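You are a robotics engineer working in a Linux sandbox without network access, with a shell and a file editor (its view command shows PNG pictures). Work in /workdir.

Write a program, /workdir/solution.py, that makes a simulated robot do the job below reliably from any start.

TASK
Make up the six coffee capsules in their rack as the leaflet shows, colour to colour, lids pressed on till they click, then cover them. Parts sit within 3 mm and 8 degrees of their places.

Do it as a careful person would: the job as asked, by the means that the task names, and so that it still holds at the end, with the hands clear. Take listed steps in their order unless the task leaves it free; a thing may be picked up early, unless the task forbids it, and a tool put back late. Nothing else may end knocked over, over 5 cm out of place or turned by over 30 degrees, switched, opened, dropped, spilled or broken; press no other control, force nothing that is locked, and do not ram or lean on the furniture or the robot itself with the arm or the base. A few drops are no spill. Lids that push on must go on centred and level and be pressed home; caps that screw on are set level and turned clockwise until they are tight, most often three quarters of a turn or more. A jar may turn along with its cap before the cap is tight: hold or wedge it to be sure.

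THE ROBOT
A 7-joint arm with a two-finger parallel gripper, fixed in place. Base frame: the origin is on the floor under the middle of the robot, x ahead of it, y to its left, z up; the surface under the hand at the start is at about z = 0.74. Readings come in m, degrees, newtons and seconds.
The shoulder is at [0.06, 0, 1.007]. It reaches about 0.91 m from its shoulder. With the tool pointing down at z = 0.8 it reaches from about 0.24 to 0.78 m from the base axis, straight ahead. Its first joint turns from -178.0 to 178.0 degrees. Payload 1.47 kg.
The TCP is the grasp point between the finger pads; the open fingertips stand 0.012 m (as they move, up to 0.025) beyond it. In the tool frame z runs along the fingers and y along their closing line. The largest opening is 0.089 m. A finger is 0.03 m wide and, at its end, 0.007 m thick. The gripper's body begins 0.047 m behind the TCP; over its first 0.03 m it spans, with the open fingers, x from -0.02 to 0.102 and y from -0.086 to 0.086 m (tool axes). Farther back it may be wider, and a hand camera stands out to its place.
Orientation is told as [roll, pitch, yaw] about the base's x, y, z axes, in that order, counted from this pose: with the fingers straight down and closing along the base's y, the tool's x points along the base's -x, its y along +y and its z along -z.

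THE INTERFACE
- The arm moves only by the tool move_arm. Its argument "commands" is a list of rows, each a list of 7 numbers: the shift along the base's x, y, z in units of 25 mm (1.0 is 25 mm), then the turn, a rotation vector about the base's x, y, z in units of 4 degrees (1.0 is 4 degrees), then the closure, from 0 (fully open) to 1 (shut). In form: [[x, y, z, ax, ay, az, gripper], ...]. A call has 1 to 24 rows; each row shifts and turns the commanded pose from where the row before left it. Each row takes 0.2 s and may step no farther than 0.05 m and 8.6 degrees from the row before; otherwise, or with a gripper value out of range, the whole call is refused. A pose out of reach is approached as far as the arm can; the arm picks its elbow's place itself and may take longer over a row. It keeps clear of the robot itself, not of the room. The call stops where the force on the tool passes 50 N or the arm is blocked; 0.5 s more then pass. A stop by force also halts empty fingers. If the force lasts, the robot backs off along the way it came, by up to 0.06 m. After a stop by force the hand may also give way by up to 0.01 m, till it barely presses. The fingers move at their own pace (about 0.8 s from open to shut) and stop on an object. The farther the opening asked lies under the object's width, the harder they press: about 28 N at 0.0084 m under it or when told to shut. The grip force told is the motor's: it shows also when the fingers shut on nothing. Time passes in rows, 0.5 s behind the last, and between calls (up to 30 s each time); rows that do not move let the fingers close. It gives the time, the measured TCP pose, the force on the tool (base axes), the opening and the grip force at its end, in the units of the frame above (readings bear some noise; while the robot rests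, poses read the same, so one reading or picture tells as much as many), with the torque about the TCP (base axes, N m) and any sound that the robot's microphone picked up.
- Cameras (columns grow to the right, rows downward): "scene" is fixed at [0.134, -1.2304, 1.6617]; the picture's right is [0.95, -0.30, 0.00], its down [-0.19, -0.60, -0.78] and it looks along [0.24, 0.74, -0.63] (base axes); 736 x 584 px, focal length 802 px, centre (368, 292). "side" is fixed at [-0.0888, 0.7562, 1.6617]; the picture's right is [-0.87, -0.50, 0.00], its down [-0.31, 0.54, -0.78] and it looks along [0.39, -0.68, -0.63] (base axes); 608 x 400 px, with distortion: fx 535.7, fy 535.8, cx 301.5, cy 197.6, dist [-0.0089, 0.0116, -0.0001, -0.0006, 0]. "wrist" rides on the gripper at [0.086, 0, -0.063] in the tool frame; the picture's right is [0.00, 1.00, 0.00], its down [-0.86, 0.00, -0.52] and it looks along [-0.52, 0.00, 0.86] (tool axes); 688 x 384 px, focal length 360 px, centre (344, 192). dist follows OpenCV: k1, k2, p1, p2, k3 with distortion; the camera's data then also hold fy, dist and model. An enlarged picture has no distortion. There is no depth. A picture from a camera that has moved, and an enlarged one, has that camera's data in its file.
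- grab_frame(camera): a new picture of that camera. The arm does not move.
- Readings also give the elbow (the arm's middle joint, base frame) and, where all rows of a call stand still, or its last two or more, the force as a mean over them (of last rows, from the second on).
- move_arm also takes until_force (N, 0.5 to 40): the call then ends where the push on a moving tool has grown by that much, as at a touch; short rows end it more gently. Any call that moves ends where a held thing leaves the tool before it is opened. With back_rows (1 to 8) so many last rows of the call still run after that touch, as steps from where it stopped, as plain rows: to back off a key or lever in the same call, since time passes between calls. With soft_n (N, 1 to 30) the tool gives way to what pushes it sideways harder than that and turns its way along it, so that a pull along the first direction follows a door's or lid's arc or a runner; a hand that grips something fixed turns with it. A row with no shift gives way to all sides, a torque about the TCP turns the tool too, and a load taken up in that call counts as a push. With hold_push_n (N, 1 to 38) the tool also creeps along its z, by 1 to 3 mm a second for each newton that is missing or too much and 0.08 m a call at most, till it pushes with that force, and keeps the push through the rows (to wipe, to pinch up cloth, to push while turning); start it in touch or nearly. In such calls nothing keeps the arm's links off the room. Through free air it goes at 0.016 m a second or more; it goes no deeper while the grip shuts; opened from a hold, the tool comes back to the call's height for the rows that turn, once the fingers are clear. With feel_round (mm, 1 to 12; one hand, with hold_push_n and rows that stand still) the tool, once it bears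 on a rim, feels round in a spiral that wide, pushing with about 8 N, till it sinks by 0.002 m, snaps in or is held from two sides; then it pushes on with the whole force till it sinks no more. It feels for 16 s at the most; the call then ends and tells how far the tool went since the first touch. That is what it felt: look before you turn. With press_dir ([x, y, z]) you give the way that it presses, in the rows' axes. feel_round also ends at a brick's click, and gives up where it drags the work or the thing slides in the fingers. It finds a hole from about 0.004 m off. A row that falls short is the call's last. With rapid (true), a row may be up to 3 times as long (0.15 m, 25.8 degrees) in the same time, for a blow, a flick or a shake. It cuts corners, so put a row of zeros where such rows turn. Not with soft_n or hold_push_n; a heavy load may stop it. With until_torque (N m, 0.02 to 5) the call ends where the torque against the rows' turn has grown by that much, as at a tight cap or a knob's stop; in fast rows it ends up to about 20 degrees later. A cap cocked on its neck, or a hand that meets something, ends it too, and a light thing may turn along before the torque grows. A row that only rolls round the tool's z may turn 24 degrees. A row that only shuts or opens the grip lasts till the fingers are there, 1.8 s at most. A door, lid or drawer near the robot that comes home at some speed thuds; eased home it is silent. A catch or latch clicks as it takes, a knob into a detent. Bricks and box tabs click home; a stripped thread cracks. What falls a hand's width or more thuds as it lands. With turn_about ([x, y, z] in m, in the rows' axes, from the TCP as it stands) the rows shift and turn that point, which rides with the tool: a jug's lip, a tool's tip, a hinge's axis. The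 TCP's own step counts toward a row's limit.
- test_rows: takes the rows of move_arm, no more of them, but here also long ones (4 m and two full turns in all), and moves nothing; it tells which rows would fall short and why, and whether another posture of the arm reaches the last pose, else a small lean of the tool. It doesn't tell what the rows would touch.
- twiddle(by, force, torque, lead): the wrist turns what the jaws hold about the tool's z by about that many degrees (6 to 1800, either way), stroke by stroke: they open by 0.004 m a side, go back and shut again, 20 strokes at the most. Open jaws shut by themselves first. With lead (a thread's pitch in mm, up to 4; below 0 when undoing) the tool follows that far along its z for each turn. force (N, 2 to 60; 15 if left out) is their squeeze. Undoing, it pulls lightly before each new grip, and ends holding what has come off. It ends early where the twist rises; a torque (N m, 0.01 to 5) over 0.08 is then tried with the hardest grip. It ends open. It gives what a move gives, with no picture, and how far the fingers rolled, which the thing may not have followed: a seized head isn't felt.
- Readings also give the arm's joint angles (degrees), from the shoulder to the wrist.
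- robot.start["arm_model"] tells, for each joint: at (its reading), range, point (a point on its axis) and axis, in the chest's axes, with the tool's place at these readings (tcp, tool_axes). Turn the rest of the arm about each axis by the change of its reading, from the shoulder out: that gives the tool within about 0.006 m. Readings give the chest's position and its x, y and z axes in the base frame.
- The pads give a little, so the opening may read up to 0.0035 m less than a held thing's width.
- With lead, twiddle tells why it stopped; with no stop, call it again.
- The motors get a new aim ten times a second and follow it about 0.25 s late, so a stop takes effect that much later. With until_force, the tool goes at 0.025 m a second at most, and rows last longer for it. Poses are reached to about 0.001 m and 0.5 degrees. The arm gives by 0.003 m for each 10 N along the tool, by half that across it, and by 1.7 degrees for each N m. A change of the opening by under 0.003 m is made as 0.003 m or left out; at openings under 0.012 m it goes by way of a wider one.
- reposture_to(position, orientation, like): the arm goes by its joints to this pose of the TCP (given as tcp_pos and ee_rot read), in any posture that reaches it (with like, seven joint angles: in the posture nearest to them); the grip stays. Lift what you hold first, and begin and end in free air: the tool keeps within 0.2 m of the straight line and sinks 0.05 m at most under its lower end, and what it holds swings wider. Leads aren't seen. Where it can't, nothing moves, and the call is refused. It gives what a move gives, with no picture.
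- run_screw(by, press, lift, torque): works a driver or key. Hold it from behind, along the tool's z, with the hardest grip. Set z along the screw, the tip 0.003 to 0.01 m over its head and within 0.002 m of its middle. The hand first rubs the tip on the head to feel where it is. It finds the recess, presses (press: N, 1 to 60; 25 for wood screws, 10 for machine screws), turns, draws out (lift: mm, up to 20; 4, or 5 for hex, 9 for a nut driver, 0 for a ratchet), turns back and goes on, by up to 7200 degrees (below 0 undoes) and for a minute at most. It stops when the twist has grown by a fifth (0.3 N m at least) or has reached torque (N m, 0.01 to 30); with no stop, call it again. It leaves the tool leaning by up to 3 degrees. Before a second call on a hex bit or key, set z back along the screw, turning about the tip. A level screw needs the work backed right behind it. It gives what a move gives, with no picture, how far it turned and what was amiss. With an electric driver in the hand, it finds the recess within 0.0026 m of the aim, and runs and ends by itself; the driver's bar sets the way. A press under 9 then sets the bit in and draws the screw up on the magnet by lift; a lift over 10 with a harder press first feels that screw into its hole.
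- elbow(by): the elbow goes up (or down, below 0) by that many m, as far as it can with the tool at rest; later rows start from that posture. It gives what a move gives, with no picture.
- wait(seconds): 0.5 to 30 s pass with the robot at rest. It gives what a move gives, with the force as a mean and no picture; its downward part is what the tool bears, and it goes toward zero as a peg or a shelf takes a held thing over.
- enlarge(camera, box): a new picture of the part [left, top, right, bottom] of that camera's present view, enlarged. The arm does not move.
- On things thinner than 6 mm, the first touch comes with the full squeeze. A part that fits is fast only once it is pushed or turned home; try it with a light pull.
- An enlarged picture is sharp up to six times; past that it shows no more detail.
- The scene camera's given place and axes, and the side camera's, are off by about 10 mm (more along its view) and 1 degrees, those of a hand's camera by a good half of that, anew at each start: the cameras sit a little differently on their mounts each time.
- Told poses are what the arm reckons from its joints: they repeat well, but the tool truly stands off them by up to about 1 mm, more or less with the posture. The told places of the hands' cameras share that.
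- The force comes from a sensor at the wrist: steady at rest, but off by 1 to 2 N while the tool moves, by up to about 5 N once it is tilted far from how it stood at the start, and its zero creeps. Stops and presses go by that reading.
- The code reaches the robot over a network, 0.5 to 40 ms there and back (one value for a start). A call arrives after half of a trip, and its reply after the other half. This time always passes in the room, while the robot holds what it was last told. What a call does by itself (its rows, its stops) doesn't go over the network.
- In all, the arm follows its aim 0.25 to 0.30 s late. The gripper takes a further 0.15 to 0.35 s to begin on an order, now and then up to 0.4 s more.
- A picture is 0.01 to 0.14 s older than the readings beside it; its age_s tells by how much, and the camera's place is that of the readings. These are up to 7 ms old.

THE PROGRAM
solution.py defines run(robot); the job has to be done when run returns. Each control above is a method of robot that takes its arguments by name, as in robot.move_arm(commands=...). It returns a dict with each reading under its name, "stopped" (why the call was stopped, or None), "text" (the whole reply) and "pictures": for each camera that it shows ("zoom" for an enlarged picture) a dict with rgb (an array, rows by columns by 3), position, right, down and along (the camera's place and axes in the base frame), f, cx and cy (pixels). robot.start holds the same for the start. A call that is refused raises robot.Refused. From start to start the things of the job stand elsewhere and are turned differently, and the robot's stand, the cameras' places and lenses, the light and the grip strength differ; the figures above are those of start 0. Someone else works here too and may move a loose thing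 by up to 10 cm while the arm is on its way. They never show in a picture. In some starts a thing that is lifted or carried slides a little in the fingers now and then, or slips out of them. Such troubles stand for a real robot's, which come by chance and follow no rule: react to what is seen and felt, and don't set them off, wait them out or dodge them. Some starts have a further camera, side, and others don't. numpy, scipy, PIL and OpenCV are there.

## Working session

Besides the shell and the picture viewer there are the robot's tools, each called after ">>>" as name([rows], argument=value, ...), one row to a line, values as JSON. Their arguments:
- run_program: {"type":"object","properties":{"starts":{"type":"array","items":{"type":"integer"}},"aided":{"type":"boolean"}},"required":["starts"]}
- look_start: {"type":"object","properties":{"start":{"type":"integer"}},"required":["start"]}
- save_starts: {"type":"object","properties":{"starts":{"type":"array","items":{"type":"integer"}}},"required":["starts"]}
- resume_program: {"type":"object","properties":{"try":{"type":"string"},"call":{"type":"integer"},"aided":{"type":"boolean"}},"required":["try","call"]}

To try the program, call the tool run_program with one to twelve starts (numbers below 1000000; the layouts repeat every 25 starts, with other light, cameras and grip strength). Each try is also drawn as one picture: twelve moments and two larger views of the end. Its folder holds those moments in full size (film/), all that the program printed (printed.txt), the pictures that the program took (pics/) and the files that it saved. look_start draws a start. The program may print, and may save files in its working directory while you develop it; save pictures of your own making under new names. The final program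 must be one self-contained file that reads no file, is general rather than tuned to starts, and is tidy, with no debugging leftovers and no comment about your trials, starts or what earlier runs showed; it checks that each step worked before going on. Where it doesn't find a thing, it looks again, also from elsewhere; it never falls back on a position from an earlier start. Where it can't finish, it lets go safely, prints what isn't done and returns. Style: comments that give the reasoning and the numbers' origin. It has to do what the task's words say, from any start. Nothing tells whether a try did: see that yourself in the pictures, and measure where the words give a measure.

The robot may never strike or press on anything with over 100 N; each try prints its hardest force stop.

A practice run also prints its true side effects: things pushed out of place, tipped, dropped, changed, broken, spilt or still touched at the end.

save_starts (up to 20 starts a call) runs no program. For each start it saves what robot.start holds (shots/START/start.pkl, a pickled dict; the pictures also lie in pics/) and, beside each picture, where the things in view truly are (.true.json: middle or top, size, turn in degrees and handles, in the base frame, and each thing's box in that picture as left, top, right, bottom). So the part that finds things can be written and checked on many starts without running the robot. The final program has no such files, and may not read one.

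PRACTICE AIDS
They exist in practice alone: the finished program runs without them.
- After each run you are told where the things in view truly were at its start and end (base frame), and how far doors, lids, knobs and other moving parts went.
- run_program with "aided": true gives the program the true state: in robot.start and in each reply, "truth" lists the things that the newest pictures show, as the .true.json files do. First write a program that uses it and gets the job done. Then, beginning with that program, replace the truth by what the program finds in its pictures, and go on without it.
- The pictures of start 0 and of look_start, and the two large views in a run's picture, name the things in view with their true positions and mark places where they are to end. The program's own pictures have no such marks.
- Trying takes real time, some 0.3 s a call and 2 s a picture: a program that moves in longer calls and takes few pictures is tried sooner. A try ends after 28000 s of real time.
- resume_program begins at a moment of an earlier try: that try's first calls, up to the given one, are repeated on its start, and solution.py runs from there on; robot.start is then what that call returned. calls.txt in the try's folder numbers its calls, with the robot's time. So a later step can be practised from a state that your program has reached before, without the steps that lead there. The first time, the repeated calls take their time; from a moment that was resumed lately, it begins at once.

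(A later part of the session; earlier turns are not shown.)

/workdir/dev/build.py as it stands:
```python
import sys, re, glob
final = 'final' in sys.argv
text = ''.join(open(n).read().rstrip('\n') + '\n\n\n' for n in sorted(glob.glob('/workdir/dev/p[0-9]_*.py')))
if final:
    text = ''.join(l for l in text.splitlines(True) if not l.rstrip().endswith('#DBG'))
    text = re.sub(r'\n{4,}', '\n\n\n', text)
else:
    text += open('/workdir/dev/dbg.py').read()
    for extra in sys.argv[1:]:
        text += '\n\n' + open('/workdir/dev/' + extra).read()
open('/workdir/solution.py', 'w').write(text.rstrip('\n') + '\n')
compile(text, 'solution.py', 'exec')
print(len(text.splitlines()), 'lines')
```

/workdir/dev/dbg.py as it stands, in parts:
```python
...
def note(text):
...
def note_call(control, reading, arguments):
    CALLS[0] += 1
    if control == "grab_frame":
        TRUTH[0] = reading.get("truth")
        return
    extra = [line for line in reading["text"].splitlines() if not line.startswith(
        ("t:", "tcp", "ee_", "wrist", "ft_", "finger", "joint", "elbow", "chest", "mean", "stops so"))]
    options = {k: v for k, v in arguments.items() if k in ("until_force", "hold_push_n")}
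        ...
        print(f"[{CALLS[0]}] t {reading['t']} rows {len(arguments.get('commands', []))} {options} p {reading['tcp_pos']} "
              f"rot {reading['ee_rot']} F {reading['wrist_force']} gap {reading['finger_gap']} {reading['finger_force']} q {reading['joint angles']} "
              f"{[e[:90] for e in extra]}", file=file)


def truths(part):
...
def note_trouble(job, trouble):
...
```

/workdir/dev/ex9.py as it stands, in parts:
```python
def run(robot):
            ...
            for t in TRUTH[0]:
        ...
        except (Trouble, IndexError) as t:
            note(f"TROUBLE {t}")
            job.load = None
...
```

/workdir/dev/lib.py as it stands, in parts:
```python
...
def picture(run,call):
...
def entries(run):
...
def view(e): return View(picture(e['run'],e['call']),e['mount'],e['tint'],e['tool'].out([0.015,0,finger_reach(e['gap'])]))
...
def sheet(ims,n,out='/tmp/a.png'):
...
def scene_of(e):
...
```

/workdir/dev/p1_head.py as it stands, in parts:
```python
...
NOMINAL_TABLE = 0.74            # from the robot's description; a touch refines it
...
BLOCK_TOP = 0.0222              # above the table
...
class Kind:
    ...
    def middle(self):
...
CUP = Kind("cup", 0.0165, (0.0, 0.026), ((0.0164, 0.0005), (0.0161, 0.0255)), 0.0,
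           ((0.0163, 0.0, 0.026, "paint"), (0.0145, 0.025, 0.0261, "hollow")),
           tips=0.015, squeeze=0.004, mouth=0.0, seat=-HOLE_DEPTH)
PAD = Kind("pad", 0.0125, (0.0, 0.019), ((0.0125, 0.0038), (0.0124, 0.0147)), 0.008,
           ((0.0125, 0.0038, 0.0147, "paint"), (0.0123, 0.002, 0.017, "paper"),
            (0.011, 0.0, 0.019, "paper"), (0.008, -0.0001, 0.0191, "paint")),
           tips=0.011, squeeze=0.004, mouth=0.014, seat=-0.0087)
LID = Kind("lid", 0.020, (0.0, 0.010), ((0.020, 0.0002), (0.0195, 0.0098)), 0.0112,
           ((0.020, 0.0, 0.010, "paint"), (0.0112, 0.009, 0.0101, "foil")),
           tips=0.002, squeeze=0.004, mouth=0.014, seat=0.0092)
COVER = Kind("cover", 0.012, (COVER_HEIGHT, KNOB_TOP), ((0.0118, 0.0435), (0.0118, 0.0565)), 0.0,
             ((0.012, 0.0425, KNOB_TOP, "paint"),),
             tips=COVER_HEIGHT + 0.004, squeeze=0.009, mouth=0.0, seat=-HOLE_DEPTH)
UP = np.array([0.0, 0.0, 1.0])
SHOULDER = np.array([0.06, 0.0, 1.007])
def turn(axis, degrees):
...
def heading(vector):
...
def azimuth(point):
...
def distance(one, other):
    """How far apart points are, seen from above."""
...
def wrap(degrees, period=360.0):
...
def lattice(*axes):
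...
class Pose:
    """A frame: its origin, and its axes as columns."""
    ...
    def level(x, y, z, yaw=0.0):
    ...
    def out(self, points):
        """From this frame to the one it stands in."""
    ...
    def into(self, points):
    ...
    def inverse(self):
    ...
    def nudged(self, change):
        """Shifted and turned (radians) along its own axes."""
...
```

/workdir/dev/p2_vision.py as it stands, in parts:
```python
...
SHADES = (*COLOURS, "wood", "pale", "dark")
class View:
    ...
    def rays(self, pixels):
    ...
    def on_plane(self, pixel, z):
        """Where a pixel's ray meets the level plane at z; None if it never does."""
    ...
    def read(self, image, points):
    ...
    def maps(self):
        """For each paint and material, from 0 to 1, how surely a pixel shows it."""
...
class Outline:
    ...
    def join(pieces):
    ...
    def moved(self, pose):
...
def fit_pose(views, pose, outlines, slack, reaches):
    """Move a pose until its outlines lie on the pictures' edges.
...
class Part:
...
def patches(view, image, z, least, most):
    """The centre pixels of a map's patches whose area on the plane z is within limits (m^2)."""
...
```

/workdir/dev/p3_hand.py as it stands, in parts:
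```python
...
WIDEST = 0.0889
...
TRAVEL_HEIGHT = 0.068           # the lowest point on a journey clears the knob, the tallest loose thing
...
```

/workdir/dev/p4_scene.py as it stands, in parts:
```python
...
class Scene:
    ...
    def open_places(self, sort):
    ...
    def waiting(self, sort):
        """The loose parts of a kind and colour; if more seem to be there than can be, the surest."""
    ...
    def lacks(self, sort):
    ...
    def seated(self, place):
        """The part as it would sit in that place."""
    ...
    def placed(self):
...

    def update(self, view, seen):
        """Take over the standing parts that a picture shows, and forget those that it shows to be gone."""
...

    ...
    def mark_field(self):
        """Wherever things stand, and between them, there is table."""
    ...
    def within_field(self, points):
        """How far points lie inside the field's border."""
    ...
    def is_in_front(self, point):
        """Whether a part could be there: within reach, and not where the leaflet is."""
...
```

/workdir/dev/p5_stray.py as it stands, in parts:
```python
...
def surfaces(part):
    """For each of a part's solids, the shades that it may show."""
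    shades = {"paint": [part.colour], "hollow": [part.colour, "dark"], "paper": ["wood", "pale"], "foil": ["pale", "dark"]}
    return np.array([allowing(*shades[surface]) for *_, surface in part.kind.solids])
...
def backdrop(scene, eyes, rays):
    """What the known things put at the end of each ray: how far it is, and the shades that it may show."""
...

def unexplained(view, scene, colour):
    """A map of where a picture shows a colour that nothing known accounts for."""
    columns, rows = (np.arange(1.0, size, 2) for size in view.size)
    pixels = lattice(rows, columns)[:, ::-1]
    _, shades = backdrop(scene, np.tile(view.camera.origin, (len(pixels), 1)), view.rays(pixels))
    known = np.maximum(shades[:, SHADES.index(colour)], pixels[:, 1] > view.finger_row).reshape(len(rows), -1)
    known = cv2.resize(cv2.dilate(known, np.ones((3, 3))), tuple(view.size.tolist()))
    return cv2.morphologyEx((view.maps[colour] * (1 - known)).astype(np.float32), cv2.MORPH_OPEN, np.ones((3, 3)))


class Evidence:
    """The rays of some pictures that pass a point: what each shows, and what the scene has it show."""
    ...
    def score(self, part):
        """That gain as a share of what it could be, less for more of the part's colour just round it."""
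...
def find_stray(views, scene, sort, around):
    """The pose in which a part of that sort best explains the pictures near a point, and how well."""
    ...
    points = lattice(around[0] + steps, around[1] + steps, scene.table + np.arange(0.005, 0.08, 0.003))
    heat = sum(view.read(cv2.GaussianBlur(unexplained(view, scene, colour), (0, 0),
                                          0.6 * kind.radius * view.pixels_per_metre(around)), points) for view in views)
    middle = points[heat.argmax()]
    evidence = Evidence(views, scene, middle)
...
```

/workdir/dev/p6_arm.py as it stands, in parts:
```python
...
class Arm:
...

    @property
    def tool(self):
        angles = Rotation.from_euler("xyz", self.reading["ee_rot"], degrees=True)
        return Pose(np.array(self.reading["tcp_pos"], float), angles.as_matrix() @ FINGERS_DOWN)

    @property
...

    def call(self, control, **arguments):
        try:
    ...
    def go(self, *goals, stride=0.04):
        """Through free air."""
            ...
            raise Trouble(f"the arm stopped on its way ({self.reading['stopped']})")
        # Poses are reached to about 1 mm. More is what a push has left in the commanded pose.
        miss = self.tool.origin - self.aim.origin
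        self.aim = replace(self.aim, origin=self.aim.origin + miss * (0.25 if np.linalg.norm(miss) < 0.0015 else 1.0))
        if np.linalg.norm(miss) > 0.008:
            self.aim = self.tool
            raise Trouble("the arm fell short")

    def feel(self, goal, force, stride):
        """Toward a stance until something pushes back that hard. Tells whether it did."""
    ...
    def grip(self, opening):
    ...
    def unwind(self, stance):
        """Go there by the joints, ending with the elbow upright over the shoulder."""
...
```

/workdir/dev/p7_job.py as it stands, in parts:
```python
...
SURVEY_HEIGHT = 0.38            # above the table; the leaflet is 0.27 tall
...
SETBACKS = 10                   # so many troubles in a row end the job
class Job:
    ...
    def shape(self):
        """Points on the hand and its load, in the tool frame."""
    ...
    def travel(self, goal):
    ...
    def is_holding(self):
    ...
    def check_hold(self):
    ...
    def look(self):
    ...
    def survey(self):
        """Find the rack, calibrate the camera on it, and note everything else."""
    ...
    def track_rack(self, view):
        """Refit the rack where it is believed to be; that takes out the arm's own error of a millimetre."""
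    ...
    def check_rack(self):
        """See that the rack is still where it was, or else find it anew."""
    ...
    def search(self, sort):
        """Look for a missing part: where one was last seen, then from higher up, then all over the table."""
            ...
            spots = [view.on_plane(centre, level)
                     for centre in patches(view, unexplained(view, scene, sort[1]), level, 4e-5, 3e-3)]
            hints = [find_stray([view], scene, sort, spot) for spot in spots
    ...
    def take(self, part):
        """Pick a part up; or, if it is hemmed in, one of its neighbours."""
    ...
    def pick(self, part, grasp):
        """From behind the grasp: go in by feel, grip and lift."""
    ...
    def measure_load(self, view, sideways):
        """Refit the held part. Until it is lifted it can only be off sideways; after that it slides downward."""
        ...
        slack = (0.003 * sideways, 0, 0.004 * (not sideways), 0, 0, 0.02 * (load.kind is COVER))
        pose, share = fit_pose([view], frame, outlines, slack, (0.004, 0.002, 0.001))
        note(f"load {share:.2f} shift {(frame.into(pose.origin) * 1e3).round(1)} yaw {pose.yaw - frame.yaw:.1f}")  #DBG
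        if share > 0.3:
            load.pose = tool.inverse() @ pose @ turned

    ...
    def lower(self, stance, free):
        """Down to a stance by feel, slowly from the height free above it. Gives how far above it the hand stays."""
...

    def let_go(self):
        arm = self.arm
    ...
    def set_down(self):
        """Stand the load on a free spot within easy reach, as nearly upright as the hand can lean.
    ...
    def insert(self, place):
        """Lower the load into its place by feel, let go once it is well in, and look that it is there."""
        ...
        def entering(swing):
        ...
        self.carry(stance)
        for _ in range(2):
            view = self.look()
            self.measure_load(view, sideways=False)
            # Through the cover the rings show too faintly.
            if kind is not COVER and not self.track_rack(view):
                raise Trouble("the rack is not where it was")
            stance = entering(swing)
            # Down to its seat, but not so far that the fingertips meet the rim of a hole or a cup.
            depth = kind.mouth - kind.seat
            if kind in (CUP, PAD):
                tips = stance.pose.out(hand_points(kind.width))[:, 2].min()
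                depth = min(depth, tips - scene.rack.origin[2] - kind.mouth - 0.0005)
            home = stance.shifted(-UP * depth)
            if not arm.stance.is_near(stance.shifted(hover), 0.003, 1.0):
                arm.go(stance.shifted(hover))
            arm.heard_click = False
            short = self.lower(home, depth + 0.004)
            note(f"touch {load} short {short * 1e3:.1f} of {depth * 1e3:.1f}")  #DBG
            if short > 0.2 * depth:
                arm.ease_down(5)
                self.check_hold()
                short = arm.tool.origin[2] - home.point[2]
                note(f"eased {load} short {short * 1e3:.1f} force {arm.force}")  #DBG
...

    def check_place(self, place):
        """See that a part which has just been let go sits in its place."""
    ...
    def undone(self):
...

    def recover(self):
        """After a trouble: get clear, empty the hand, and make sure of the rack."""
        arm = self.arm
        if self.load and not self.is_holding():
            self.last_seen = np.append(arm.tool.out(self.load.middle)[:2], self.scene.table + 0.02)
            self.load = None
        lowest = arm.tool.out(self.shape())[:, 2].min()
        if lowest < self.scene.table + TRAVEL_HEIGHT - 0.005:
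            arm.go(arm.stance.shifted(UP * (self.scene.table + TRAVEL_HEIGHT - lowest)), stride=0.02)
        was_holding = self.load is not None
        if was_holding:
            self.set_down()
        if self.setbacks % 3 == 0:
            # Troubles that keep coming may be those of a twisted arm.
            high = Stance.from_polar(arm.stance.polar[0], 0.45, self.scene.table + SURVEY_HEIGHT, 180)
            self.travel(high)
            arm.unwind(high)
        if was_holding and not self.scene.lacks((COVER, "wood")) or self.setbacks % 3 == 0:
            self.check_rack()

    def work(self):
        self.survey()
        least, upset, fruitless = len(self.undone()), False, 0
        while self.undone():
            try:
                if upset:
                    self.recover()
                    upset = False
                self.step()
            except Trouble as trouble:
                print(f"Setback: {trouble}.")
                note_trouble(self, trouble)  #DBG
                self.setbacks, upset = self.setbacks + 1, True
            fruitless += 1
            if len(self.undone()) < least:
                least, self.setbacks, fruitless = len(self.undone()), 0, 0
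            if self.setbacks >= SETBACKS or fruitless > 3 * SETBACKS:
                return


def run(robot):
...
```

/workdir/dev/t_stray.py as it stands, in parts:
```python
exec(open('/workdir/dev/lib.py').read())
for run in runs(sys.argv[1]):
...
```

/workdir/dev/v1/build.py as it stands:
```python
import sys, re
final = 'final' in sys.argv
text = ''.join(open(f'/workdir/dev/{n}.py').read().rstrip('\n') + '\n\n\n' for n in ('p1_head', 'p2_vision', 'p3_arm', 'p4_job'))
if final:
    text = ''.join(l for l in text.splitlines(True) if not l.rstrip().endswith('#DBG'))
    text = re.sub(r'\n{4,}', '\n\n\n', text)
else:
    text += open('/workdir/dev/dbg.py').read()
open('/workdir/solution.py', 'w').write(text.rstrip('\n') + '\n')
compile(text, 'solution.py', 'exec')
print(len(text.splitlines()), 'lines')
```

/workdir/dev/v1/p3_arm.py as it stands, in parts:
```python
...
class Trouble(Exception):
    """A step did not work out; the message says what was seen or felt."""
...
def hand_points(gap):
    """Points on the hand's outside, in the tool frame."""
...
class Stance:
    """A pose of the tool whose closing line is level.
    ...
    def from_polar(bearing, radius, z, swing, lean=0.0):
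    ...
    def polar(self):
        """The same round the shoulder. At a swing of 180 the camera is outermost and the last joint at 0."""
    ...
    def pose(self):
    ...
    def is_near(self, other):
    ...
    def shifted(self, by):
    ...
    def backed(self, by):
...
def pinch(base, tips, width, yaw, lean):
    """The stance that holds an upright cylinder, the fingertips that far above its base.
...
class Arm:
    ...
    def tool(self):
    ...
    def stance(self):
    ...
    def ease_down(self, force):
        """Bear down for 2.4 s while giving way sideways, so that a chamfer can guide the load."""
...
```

View /tmp/a.png

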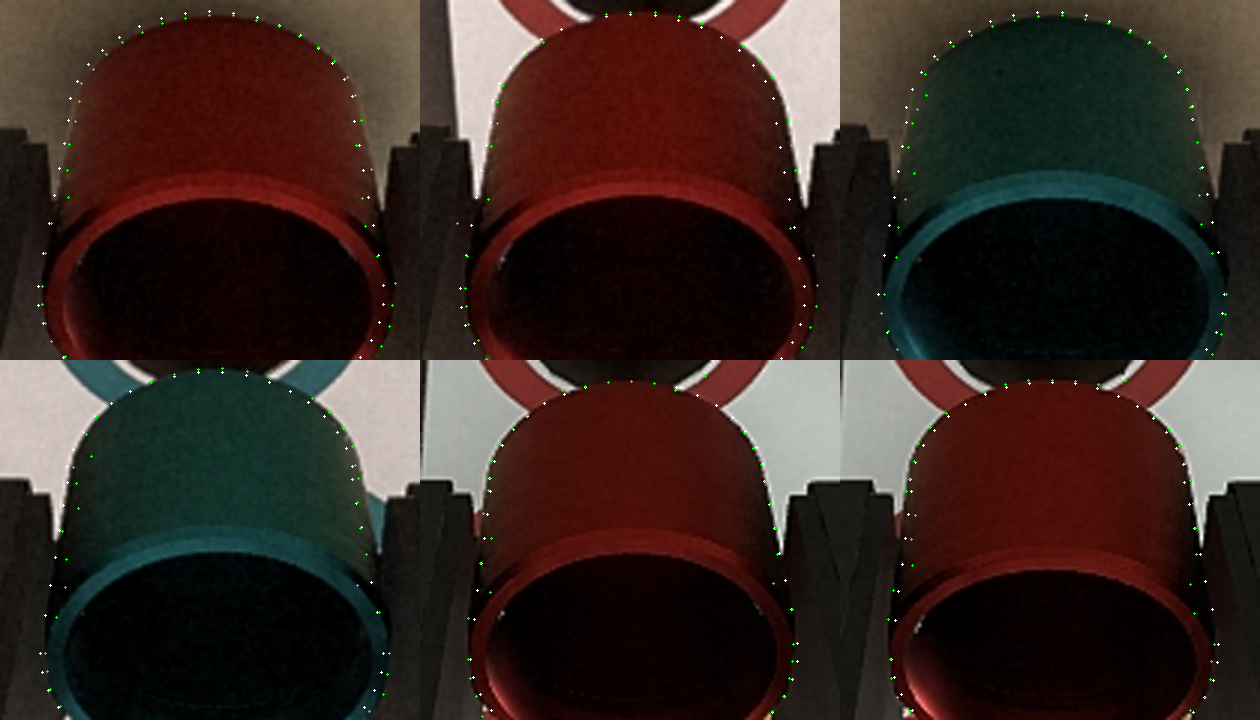

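```bash
cd /workdir/runs/017_start11 && sed -n 80,84p calls.txt | cut -c1-250
```

```text
80 96.3 s move_arm
81 98.3 s move_arm
82 101.3 s move_arm
83 103.0 s move_arm
84 103.0 s grab_frame
```

```bash
cd /workdir/dev && sed -i "s/F {reading\['wrist_force'\]} gap/F {reading['wrist_force']} T {reading['ft_torque']} gap/" dbg.py && cat > ex10.py <<'E'
def run(robot):
    job = Job(robot); job.survey(); arm, scene = job.arm, job.scene
    cup = min((p for p in scene.loose if p.kind is CUP), key=lambda p: abs(distance(p.middle, SHOULDER) - 0.5))
    sort = cup.sort
    place = scene.open_places(sort)[0]
    for _ in range(4):
        try:
            job.take(scene.waiting(sort)[0]); job.insert(place); break
        except Trouble as t:
            note(f"TROUBLE {t}"); job.recover()
            if scene.lacks(sort): job.search(sort)
    place.filled = False
    for size in (0.0014, 0.002):
        for way in (0, 90, 180, 270, 45, 225):
            part = scene.seated(place); scene.loose.append(part)
            grasp = pinch(part, azimuth(part.middle) + 180, 0, 0)
            arm.opening = 0.045
            job.travel(grasp.backed(0.05))
            try:
                job.pick(part, grasp)
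                off = turn("z", grasp.yaw + way)[:, 0] * size
                home = grasp.shifted(off)
                arm.go(home.shifted(UP * 0.04))
                rest = np.array(arm.reading['ft_torque']); restf = arm.force
                short = job.lower(home, 0.016)
                R = turn("z", grasp.yaw)
                note(f"-- off {size*1e3} way {way}: short {short*1e3:.1f} at {((arm.tool.origin - grasp.point) @ R * 1e3).round(1)}")
                for k in range(3):
                    if short < 0.003: break
                    arm.ease_down(4)
                    short = arm.tool.origin[2] - home.point[2]
                    tq = np.array(arm.reading['ft_torque']) - rest; f = arm.force - restf
                    side = np.cross(UP, tq)
                    note(f"   eased short {short*1e3:.1f} at {((arm.tool.origin - grasp.point) @ R * 1e3).round(1)} F {(f @ R).round(1)} T {(tq @ R).round(3)} side {wrap(heading(side) - grasp.yaw):.0f}")
                    if short < 0.003: break
                    step = -side / np.linalg.norm(side) * 0.0012
                    arm.go(arm.stance.shifted(UP * 0.004))
                    arm.go(arm.stance.shifted(step))
                    home = replace(home, point=np.array([*arm.stance.point[:2], home.point[2]]))
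                    short = job.lower(home, 0.016)
                    note(f"   again short {short*1e3:.1f} at {((arm.tool.origin - grasp.point) @ R * 1e3).round(1)}")
                job.let_go()
                job.look()
                t = min(truths(part), key=lambda t: np.linalg.norm(t['centre'] - part.middle))
                note(f"   end {t['centre']} {t['tilt']}")
                if t['centre'][2] > 0.765: return
            except Trouble as t:
                note(f"TROUBLE {t}"); job.recover()
                job.look()
                t = min(truths(part), key=lambda t: np.linalg.norm(t['centre'] - part.middle))
                if np.linalg.norm(t['centre'] - part.middle) > 0.003: return
E
python3 build.py ex10.py
```

```text
1871 lines
```

>>> run_program(starts=[1], aided=true)

```text
start 1: the program ran to its end; ended at 319 s after 248 calls; force stops 0; side effects: none; picture: runs/018_start1/film.png
truly, at the start (base frame, m): red capsule cup middle [0.36, 0.279, 0.753], turned 36.0 degrees; red coffee pad middle [0.462, 0.367, 0.749], turned 4.0 degrees; red capsule cup middle [0.565, 0.23, 0.753], turned 74.0 degrees; red coffee pad middle [0.274, -0.027, 0.749], turned 11.0 degrees; gold capsule cup middle [0.423, 0.155, 0.753], turned 134.0 degrees; gold coffee pad middle [0.326, 0.426, 0.749], turned 52.0 degrees; gold capsule cup middle [0.321, 0.196, 0.753], turned 31.0 degrees; gold coffee pad middle [0.527, 0.175, 0.749], turned -168.0 degrees; teal capsule cup middle [0.514, 0.369, 0.753], turned -106.0 degrees; teal coffee pad middle [0.294, 0.077, 0.749], turned 153.0 degrees; teal capsule cup middle [0.249, 0.22, 0.753], turned 59.0 degrees; teal coffee pad middle [0.565, -0.036, 0.749], turned 67.0 degrees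; clear cover middle [0.537, -0.283, 0.769], turned 179.0 degrees; red capsule lid middle [0.394, -0.451, 0.745], turned 83.0 degrees; red capsule lid middle [0.305, -0.113, 0.745], turned -89.0 degrees; gold capsule lid middle [0.375, -0.311, 0.745], turned 89.0 degrees
truly, at the end (base frame, m): red capsule cup middle [0.475, 0.017, 0.763], turned -13.0 degrees; red coffee pad middle [0.462, 0.367, 0.749], turned 4.0 degrees; red capsule cup middle [0.565, 0.23, 0.753], turned 74.0 degrees; red coffee pad middle [0.274, -0.027, 0.749], turned 11.0 degrees; gold capsule cup middle [0.423, 0.155, 0.753], turned 134.0 degrees; gold coffee pad middle [0.326, 0.426, 0.749], turned 52.0 degrees; gold capsule cup middle [0.321, 0.196, 0.753], turned 31.0 degrees; gold coffee pad middle [0.527, 0.175, 0.749], turned -168.0 degrees; teal capsule cup middle [0.514, 0.369, 0.753], turned -106.0 degrees; teal coffee pad middle [0.294, 0.077, 0.749], turned 153.0 degrees; teal capsule cup middle [0.249, 0.22, 0.753], turned 59.0 degrees; teal coffee pad middle [0.565, -0.036, 0.749], turned 67.0 degrees; clear cover middle [0.537, -0.283, 0.769], turned 179.0 degrees; red capsule lid middle [0.394, -0.451, 0.745], turned 83.0 degrees; red capsule lid middle [0.305, -0.113, 0.745], turned -89.0 degrees; gold capsule lid middle [0.375, -0.311, 0.745], turned 89.0 degrees
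```

```bash
cd /workdir/runs/018_start1 && sed -n '/placed/,$p' dev.txt | grep -v "stance\|track\|saw\|truth\|load" | cut -c1-150
```

```text
[61] placed red cup 0.83
[70] -- off 1.4 way 0: short 0.2 at [0.7 0.3 0.2]
[74]    end [0.474, 0.016, 0.763] 0
[83] -- off 1.4 way 90: short -0.2 at [-0.4  1.  -0.2]
[87]    end [0.474, 0.015, 0.763] 0
[96] -- off 1.4 way 180: short 9.6 at [-1.2 -0.2  9.6]
[97]    eased short 0.2 at [-1.1 -0.2  0.2] F [0.  0.5 1.4] T [-0.029  0.031  0.   ] side -137
[101]    end [0.476, 0.016, 0.763] 0
[110] -- off 1.4 way 270: short 11.6 at [-0.1 -1.6 11.6]
[111]    eased short 8.0 at [ 0.4 -0.3  8. ] F [0.5 0.3 0.8] T [0.052 0.048 0.   ] side 133
[115]    again short 9.8 at [ 1.1 -0.8  9.8]
[116]    eased short -0.4 at [ 1.7  0.  -0.4] F [ 2.4 -0.3  6.1] T [ 0.09  -0.014 -0.03 ] side 81
[120]    end [0.474, 0.017, 0.763] 0
[129] -- off 1.4 way 45: short 0.0 at [0.1 1.2 0. ]
[133]    end [0.474, 0.016, 0.763] 0
[142] -- off 1.4 way 225: short -0.3 at [-1.3 -0.4 -0.3]
[146]    end [0.475, 0.017, 0.763] 0
[155] -- off 2.0 way 0: short 11.9 at [ 2.2  0.4 11.9]
[156]    eased short 11.4 at [ 2.2  0.2 11.4] F [0.2 0.1 2.9] T [ 0.008 -0.05  -0.01 ] side 9
[160]    again short 10.3 at [ 0.4  0.3 10.3]
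[161]    eased short 0.1 at [0.6 0.2 0.1] F [-2.3  0.9  1.5] T [ 0.005  0.12  -0.01 ] side 178
[165]    end [0.474, 0.016, 0.763] 0
[174] -- off 2.0 way 90: short -0.5 at [ 0.4  1.4 -0.5]
[178]    end [0.474, 0.015, 0.763] 0
[187] -- off 2.0 way 180: short 11.1 at [-2.8  0.  11.1]
[188]    eased short -0.3 at [-1.5  0.6 -0.3] F [0.2 0.2 1. ] T [-0.04  -0.008  0.01 ] side -78
[192]    end [0.476, 0.016, 0.763] 0
[201] -- off 2.0 way 270: short 11.4 at [-0.2 -2.  11.4]
[202]    eased short 11.4 at [-0.1 -1.8 11.4] F [ 0.2 -0.2  3.3] T [-0.04  -0.008  0.   ] side -78
[206]    again short -0.7 at [-0.1 -0.5 -0.7]
[210]    end [0.476, 0.017, 0.763] 0
[219] -- off 2.0 way 45: short 0.4 at [1.2 1.1 0.4]
[223]    end [0.475, 0.015, 0.763] 0
[233] -- off 2.0 way 225: short 11.2 at [-1.  -0.7 11.2]
[234]    eased short 3.2 at [-0.6 -0.5  3.2] F [0.1 0.6 0.1] T [ 0.029 -0.021  0.02 ] side 54
[238]    again short 11.3 at [-0.9 -0.8 11.3]
[239]    eased short 10.8 at [-0.5 -0.3 10.8] F [-0.5  1.6  2.3] T [-0.031 -0.029  0.01 ] side -47
[243]    again short 10.5 at [-0.7 -0.3 10.5]
[244]    eased short 0.0 at [-0.5 -0.3  0. ] F [-1.1 -1.1  2.4] T [-0.099  0.034  0.   ] side -109
[248]    end [0.475, 0.017, 0.763] 0
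```

```bash
cd /workdir/dev
python3 - <<'E'
def sub(f,a,b):
    s=open(f).read(); assert s.count(a)==1,(f,a,s.count(a)); open(f,'w').write(s.replace(a,b))

sub('p5_stray.py','''def unexplained(view, scene, colour):
    """A map of where a picture shows a colour that nothing known accounts for."""
    columns, rows = (np.arange(1.0, size, 2) for size in view.size)
    pixels = lattice(rows, columns)[:, ::-1]
    _, shades = backdrop(scene, np.tile(view.camera.origin, (len(pixels), 1)), view.rays(pixels))
    known = np.maximum(shades[:, SHADES.index(colour)], pixels[:, 1] > view.finger_row).reshape(len(rows), -1)
    known = cv2.resize(cv2.dilate(known, np.ones((3, 3))), tuple(view.size.tolist()))
    return cv2.morphologyEx((view.maps[colour] * (1 - known)).astype(np.float32), cv2.MORPH_OPEN, np.ones((3, 3)))
''','''def unexplained(view, scene, sort):
    """A map of where a picture shows the shades of such a part, and nothing known accounts for them."""
    columns, rows = (np.arange(1.0, size, 2) for size in view.size)
    pixels = lattice(rows, columns)[:, ::-1]
    _, shades = backdrop(scene, np.tile(view.camera.origin, (len(pixels), 1)), view.rays(pixels))
    kind, colour = sort
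    surplus = np.zeros(view.rgb.shape[:2], np.float32)
    # Against a cup or a ring of its own colour, only a pad's paper or a lid's foil stands out.
    for shade in {PAD: (colour, "wood"), LID: (colour, "pale")}.get(kind, [colour]):
        known = np.maximum(shades[:, SHADES.index(shade)], pixels[:, 1] > view.finger_row).reshape(len(rows), -1)
        surplus += view.maps[shade] * (1 - cv2.resize(cv2.dilate(known, np.ones((3, 3))), tuple(view.size.tolist())))
    return cv2.morphologyEx(surplus, cv2.MORPH_OPEN, np.ones((3, 3)))
''')
sub('p5_stray.py','unexplained(view, scene, colour), (0, 0)','unexplained(view, scene, sort), (0, 0)')
sub('p5_stray.py','middle = points[heat.argmax()]','middle = points[np.argmax(heat - np.linalg.norm(points - around, axis=1))]')
sub('p7_job.py','unexplained(view, scene, sort[1])','unexplained(view, scene, sort)')

sub('p6_arm.py','''    def call(self''','''    @property
    def torque(self):
        return np.array(self.reading["ft_torque"], float)

    def call(self''')
sub('p6_arm.py','''        # Poses are reached to about 1 mm. More is what a push has left in the commanded pose.
        miss = self.tool.origin - self.aim.origin
        self.aim = replace(self.aim, origin=self.aim.origin + miss * (0.25 if np.linalg.norm(miss) < 0.0015 else 1.0))
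        if np.linalg.norm(miss) > 0.008:
            self.aim = self.tool
            raise Trouble("the arm fell short")
''','''        # Poses are reached to about 1 mm, which is averaged out. More is what a push has left in the commanded pose.
        miss = self.aim.inverse() @ self.tool
        apart = np.linalg.norm(miss.origin)
        change = np.concatenate([miss.origin, Rotation.from_matrix(miss.axes).as_rotvec()])
        self.aim = self.aim.nudged(change * (0.25 if apart < 0.0015 else 1.0))
        if apart > 0.008:
            raise Trouble("the arm fell short")
''')

sub('p7_job.py','''        pose, share = fit_pose([view], frame, outlines, slack, (0.004, 0.002, 0.001))
        note(f"load {share:.2f} shift {(frame.into(pose.origin) * 1e3).round(1)} yaw {pose.yaw - frame.yaw:.1f}")  #DBG
        if share > 0.3:
            load.pose''','''        pose, share = fit_pose([view], frame, outlines, slack, (0.006, 0.003, 0.0015, 0.001))
        note(f"load {share:.2f} shift {(frame.into(pose.origin) * 1e3).round(1)} yaw {pose.yaw - frame.yaw:.1f}")  #DBG
        # From this angle a small part's sheen can mislead by 1 mm, so less than that is not taken for a shift.
        if share > 0.3 and (load.kind is COVER or np.linalg.norm(pose.origin - frame.origin) > 0.0013):
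            load.pose''')

sub('p7_job.py','''    def let_go(self):''','''    def seat(self, home, depth):
        """From above: work the load down by that depth past the rim that it has to pass. Tells whether it went."""
        arm = self.arm
        force, torque = arm.force, arm.torque
        short = self.lower(home, depth + 0.004)
        note(f"touch {self.load} short {short * 1e3:.1f} of {depth * 1e3:.1f}")  #DBG
        for _ in range(4):
            if short < 0.25 * depth:
                break
            arm.ease_down(5)
            self.check_hold()
            short = arm.tool.origin[2] - home.point[2]
            note(f"eased {self.load} short {short * 1e3:.1f} force {(arm.force - force).round(1)} torque {(arm.torque - torque).round(3)}")  #DBG
            if short > 0.25 * depth and (arm.force - force)[2] > 2.5:
                # It is caught on one side, and the torque tells on which. What goes in has to move away
                # from there, what goes over has to move toward it; the chamfers are 1.3 mm wide.
                caught = turn("z", heading(np.cross(UP, arm.torque - torque)))[:, 0]
                step = caught * (0.0013 if self.load.kind in (LID, COVER) else -0.0013)
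                arm.go(arm.stance.shifted(UP * 0.004))
                arm.go(arm.stance.shifted(step))
                home = replace(home, point=np.append(arm.stance.point[:2], home.point[2]))
                short = self.lower(home, short + 0.002)
                note(f"again {self.load} short {short * 1e3:.1f}")  #DBG
        return short < 0.25 * depth

    def let_go(self):''')
s=open('p7_job.py').read()
a=s.index('        for _ in range(2):\n            view = self.look()'); b=s.index('    def check_place')
s=s[:a]+'''        view = self.look()
        self.measure_load(view, sideways=False)
        # Through the cover the rings show too faintly.
        if kind is not COVER and not self.track_rack(view):
            raise Trouble("the rack is not where it was")
        stance = entering(swing)
        if not arm.stance.is_near(stance.shifted(hover), 0.003, 1.0):
            arm.go(stance.shifted(hover))
        # Down to its seat, but not so far that the fingertips meet the rim of a hole or a cup.
        depth = kind.mouth - kind.seat
        if kind in (CUP, PAD):
            tips = stance.pose.out(hand_points(kind.width))[:, 2].min()
            depth = min(depth, tips - scene.rack.origin[2] - kind.mouth - 0.0005)
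        arm.heard_click = False
        if not self.seat(stance.shifted(-UP * depth), depth):
            scene.doubt_below(place)
            raise Trouble(f"the {load} does not go into its place")
        self.let_go()
        self.check_place(place)

'''+s[b:]
a=s.index('    def recover(self)')
s=s[:a]+'''    def recover(self):
        """After a trouble: get clear and empty the hand."""
        arm = self.arm
        if self.load and not self.is_holding():
            self.last_seen = np.append(arm.tool.out(self.load.middle)[:2], self.scene.table + 0.02)
            self.load = None
        rise = self.scene.table + TRAVEL_HEIGHT - arm.tool.out(self.shape())[:, 2].min()
        if rise > 0.005:
            arm.go(arm.stance.shifted(UP * rise), stride=0.02)
        if self.load:
            self.set_down()

    def start_afresh(self):
        """Troubles that keep coming may be those of a twisted arm, or of a rack that has moved."""
        high = Stance.from_polar(self.arm.stance.polar[0], 0.45, self.scene.table + SURVEY_HEIGHT, 180)
        self.travel(high)
        self.arm.unwind(high)
        self.check_rack()

    def work(self):
        """Step by step, until all is done or the steps lead nowhere."""
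        least, upset, fruitless = len(self.undone()), False, 0
        while self.undone() and self.setbacks < SETBACKS and fruitless < 3 * SETBACKS:
            try:
                if upset:
                    self.recover()
                    if self.setbacks % 3 == 2:
                        self.start_afresh()
                    upset = False
                self.step()
            except Trouble as trouble:
                print(f"Setback: {trouble}.")
                note_trouble(self, trouble)  #DBG
                self.setbacks, upset = self.setbacks + 1, True
            fruitless += 1
            if len(self.undone()) < least:
                least, self.setbacks, fruitless = len(self.undone()), 0, 0

    def withdraw(self):
        """Leave the hand empty, open and well above everything."""
        arm = self.arm
        if self.scene:
            try:
                self.recover()
            except Trouble as trouble:
                print(f"Setback: {trouble}.")
        if self.is_holding():
            # With no free spot to be reached, it is put on whatever lies below.
            arm.feel(arm.stance.shifted(-UP * SURVEY_HEIGHT), 3, 0.003)
            self.let_go()
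        arm.go(arm.stance.shifted(UP * max(NOMINAL_TABLE + 0.25 - arm.stance.point[2], 0.0)))
        arm.grip(WIDEST)


def run(robot):
    job = Job(robot)
    for _ in range(3):
        try:
            job.survey()
            job.work()
            break
        except Trouble as trouble:
            print(f"The table could not be surveyed: {trouble}.")
    try:
        job.withdraw()
    except Trouble as trouble:
        print(f"The hand could not be withdrawn: {trouble}.")
    if job.scene is None:
        print("Not done: no part has been placed.")
    elif job.undone():
        print("Not done: " + ", ".join(str(job.scene.seated(place)) for place in job.undone()) + ".")
    else:
        print("Done: six cups, pads and clicked lids are in the rack, under the cover.")
'''
open('p7_job.py','w').write(s)
sub('p4_scene.py','''    def update(self, view, seen):''','''    def doubt_below(self, place):
        """If a pad or a lid does not fit, what it should rest on may sit badly, and is to be found anew."""
        for other in self.places:
            if (place.kind, other.kind) in ((PAD, CUP), (LID, PAD)) and distance(other.spot, place.spot) < 0.001:
                other.filled = False

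    def update(self, view, seen):''')
E
cat > t_wedge.py <<'E'
exec(open('/workdir/dev/lib.py').read())
E={e['call']:e for e in entries('017_start6')}
sort=(PAD,'red'); V=[view(E[c]) for c in (235,238,241)]; sc=scene_of(E[235]); ims=[]
for v in V:
    u=unexplained(v,sc,sort); lv=sc.table+.02
    for c in patches(v,u,lv,4e-5,3e-3):
        s=v.on_plane(c,lv)
        if sc.is_in_front(s) and sc.within_field(s)>-.2:
            h=find_stray([v],sc,sort,s); print(h.score,h.middle.round(4),h.pose.tilt)
    pl=sc.open_places(sort)[0]; print(' as seated',Evidence([v],sc,sc.seated(pl).middle).score(sc.seated(pl)))
h=find_stray(V,sc,sort,np.array([.39,.41,.76])); print(h.score,h.middle.round(4),h.pose.tilt)
E
python3 t_wedge.py; python3 t_stray.py '014*' | cut -c1-110
```

```text
 as seated -0.49134177
 as seated 0.4760639
start0 red coffee pad tilt 90 -> 88 err [ 1.4 -0.5 -1. ] score 0.90 one view 0.88  1.4s
start0 red capsule lid tilt 35 -> 34 err [ 0.5  0.  -0.9] score 0.88 one view 0.90  2.0s
start0 red capsule cup tilt 90 -> 90 err [ 1.  -0.4 -0.8] score 0.91 one view 0.91 mouth 0.10 1.0s
start0 gold coffee pad tilt 90 -> 88 err [ 1.7 -0.3 -1. ] score 1.00 one view 0.97  1.5s
start1 red coffee pad tilt 180 -> 1 err [0.6 0.4 0.3] score 0.76 one view 0.81  1.7s
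start7 red coffee pad tilt 0 -> 52 err [  5.8 -49.8  64.4] score 1.00 one view 0.85  2.2s
start7 red capsule lid tilt 0 -> 2 err [ 0.4  0.4 -0.5] score 0.85 one view 0.85  1.9s
start7 gold capsule cup tilt 0 -> 2 err [ 0.  -0.3 -0.3] score 0.92 one view 0.91 mouth 0.85 1.2s
start7 teal coffee pad tilt 90 -> 89 err [ 0.8  0.1 -0.5] score 0.75 one view 0.63  1.5s
start7 gold capsule lid tilt 34 -> 35 err [-0.   0.7  0.6] score 0.85 one view 0.89  2.1s
start7 teal coffee pad tilt 180 -> 63 err [-39.  -10.4  -0.5] score 0.90 one view 1.00  2.2s
start8 teal capsule cup tilt 0 -> 5 err [ 0.  -1.  -0.8] score 0.83 one view 0.77 mouth 1.02 1.5s
start8 teal coffee pad tilt 180 -> 16 err [-32.  -24.2  14.2] score 0.90 one view 1.00  2.3s
start8 gold coffee pad tilt 30 -> 29 err [ 0.7 -0.4 -0.2] score 0.92 one view 0.91  1.5s
start8 red capsule cup tilt 0 -> 1 err [-0.1 -0.3 -0.3] score 0.87 one view 0.87 mouth 1.05 1.6sTraceback (most recent call last):
  File "/workdir/dev/t_wedge.py", line 8, in <module>
    if sc.is_in_front(s) and sc.within_field(s)>-.2:
                             ~~~~~~~~~~~~~~~^^^
  File "<string>", line 863, in within_field
AttributeError: 'NoneType' object has no attribute 'equations'
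```

```bash
cd /workdir/dev && cat > t_wood.py <<'E'
exec(open('/workdir/dev/lib.py').read())
ims=[]
for run,name in (('014_start7','red pad'),('014_start8','teal pad')):
    E=[e for e in entries(run) if e['tag'].startswith('stray') and e['name']==name]
    for e in E[:2]:
        v=view(e); ims+=[np.asarray(v.picture['rgb']),np.dstack([(v.maps['wood']*255).astype(np.uint8)]*3)]
e=[e for e in entries('017_start6') if e['call']==235][0]; v=view(e); ims+=[np.asarray(v.picture['rgb']),np.dstack([(v.maps['wood']*255).astype(np.uint8)]*3)]
sheet([cv2.resize(i,None,fx=.7,fy=.7,interpolation=cv2.INTER_AREA) for i in ims],2)
E
python3 t_wood.py
```

```text
(no output)
```

View /tmp/a.png

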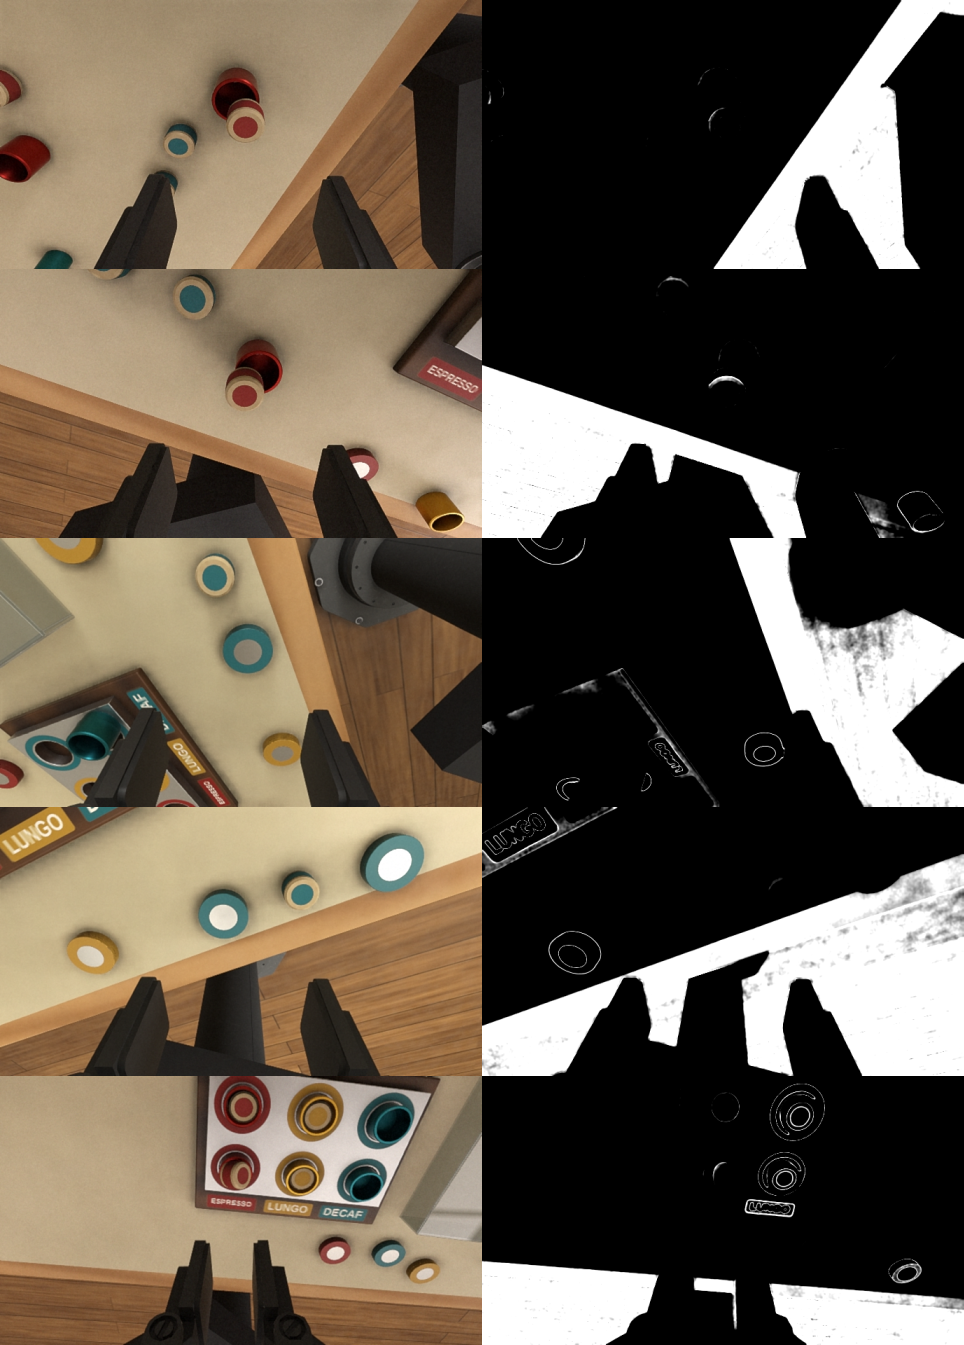

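```bash
cd /workdir/dev && cat >> lib.py <<'E'
_scene_of=scene_of
def scene_of(e):
    sc=_scene_of(e); keep=sc.loose
    sc.loose=[Part(CUP,'red',sc.rack@Pose.level(x,y,-BLOCK_TOP)) for x in(-.18,.15) for y in(-.4,.4)]; sc.mark_field(); sc.loose=keep
    return sc
E
cat > sub.py <<'E'
def sub(f,a,b):
    f='/workdir/dev/'+f; s=open(f).read(); assert s.count(a)==1,(f,a,s.count(a)); open(f,'w').write(s.replace(a,b))
E
python3 - <<'E'
from sub import sub
sub('p5_stray.py','''{PAD: (colour, "wood"), LID: (colour, "pale")}.get(kind, [colour])''','''[colour, "pale"] if kind in (PAD, LID) else [colour]''')
sub('p5_stray.py','''"paper": ["wood", "pale"]''','''"paper": ["pale"]''')
E
python3 t_wedge.py; python3 t_stray.py '014*' | cut -c1-110; python3 t_place.py
```

```text
0.76634926 [0.3862 0.4065 0.7681] 42.958788341418995
 as seated -0.51925015
0.9354024 [0.3881 0.4144 0.7674] 34.94613070345885
 as seated 0.475695
0.8583976 [0.3911 0.4093 0.7725] 49.08467888077806
0.8712488 [0.3919 0.4077 0.7689] 51.156146418396325
 as seated 0.0055905376
0.8486857 [0.3887 0.4106 0.7786] 50.24355424847725
start0 red coffee pad tilt 90 -> 90 err [ 1.4 -0.5 -1. ] score 0.84 one view 0.84  1.6s
start0 red capsule lid tilt 35 -> 34 err [ 0.5  0.  -0.9] score 0.88 one view 0.90  2.3s
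start0 red capsule cup tilt 90 -> 90 err [ 1.  -0.4 -0.8] score 0.91 one view 0.91 mouth 0.10 1.2s
start0 gold coffee pad tilt 90 -> 89 err [ 1.5 -0.4 -0.9] score 0.89 one view 0.90  1.7s
start1 red coffee pad tilt 180 -> 1 err [ 0.5  0.2 -0.2] score 0.68 one view 0.73  1.5s
start7 red coffee pad tilt 0 -> 0 err [ 0.5  1.  -1.4] score 0.81 one view 0.75  1.3s
start7 red capsule lid tilt 0 -> 2 err [ 0.4  0.4 -0.5] score 0.85 one view 0.85  1.8s
start7 gold capsule cup tilt 0 -> 2 err [ 0.  -0.3 -0.3] score 0.92 one view 0.92 mouth 0.85 1.2s
start7 teal coffee pad tilt 90 -> 89 err [ 0.8  0.1 -0.5] score 0.70 one view 0.51  1.4s
start7 gold capsule lid tilt 34 -> 35 err [-0.   0.5  0.7] score 0.86 one view 0.89  1.9s
start7 teal coffee pad tilt 180 -> 3 err [ 0.2 -0.3 -1.1] score 0.68 one view 0.71  1.7s
start8 teal capsule cup tilt 0 -> 5 err [ 0.  -1.  -0.8] score 0.83 one view 0.77 mouth 1.02 1.5s
start8 teal coffee pad tilt 180 -> 1 err [ 0.4 -0.  -0.8] score 0.62 one view 0.19  1.6s
start8 gold coffee pad tilt 30 -> 29 err [ 0.3 -1.  -1.4] score 0.76 one view 0.82  1.4s
start8 red capsule cup tilt 0 -> 1 err [-0.1 -0.3 -0.3] score 0.87 one view 0.87 mouth 1.05 1.3s
('cup', 'gold', 'no') 15 [-0.73 -0.73 -0.71 -0.6  -0.53]
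('cup', 'gold', 'yes') 14 [0.73 0.75 0.78 0.8  0.81]
('cup', 'red', 'no') 14 [-0.83 -0.81 -0.69 -0.6  -0.59]
('cup', 'red', 'yes') 13 [0.8  0.8  0.82 0.84 0.84]
('cup', 'teal', 'no') 20 [-0.82 -0.78 -0.67 -0.64 -0.64]
('cup', 'teal', 'yes') 13 [0.77 0.79 0.82 0.85 0.85]
('lid', 'gold', 'no') 17 [-1.05 -0.94 -0.88 -0.83 -0.82]
('lid', 'gold', 'yes') 10 [0.55 0.56 0.69 0.76 0.83]
('lid', 'red', 'yes') 10 [0.7  0.7  0.79 0.87 0.89]
('lid', 'teal', 'no') 9 [-1.07 -1.02 -0.92 -0.84 -0.82]
('lid', 'teal', 'yes') 10 [0.68 0.7  0.75 0.83 0.84]
('pad', 'gold', 'no') 8 [-1.01 -1.01 -1.   -1.   -1.  ]
('pad', 'gold', 'yes') 10 [0.34 0.41 0.46 0.48 0.52]
('pad', 'red', 'no') 14 [-1.01 -1.01 -1.01 -1.   -1.  ]
('pad', 'red', 'yes') 10 [0.37 0.5  0.61 0.66 0.69]
('pad', 'teal', 'no') 10 [-1.1  -1.03 -1.01 -1.   -1.  ]
('pad', 'teal', 'yes') 10 [0.65 0.65 0.75 0.88 0.89]
```

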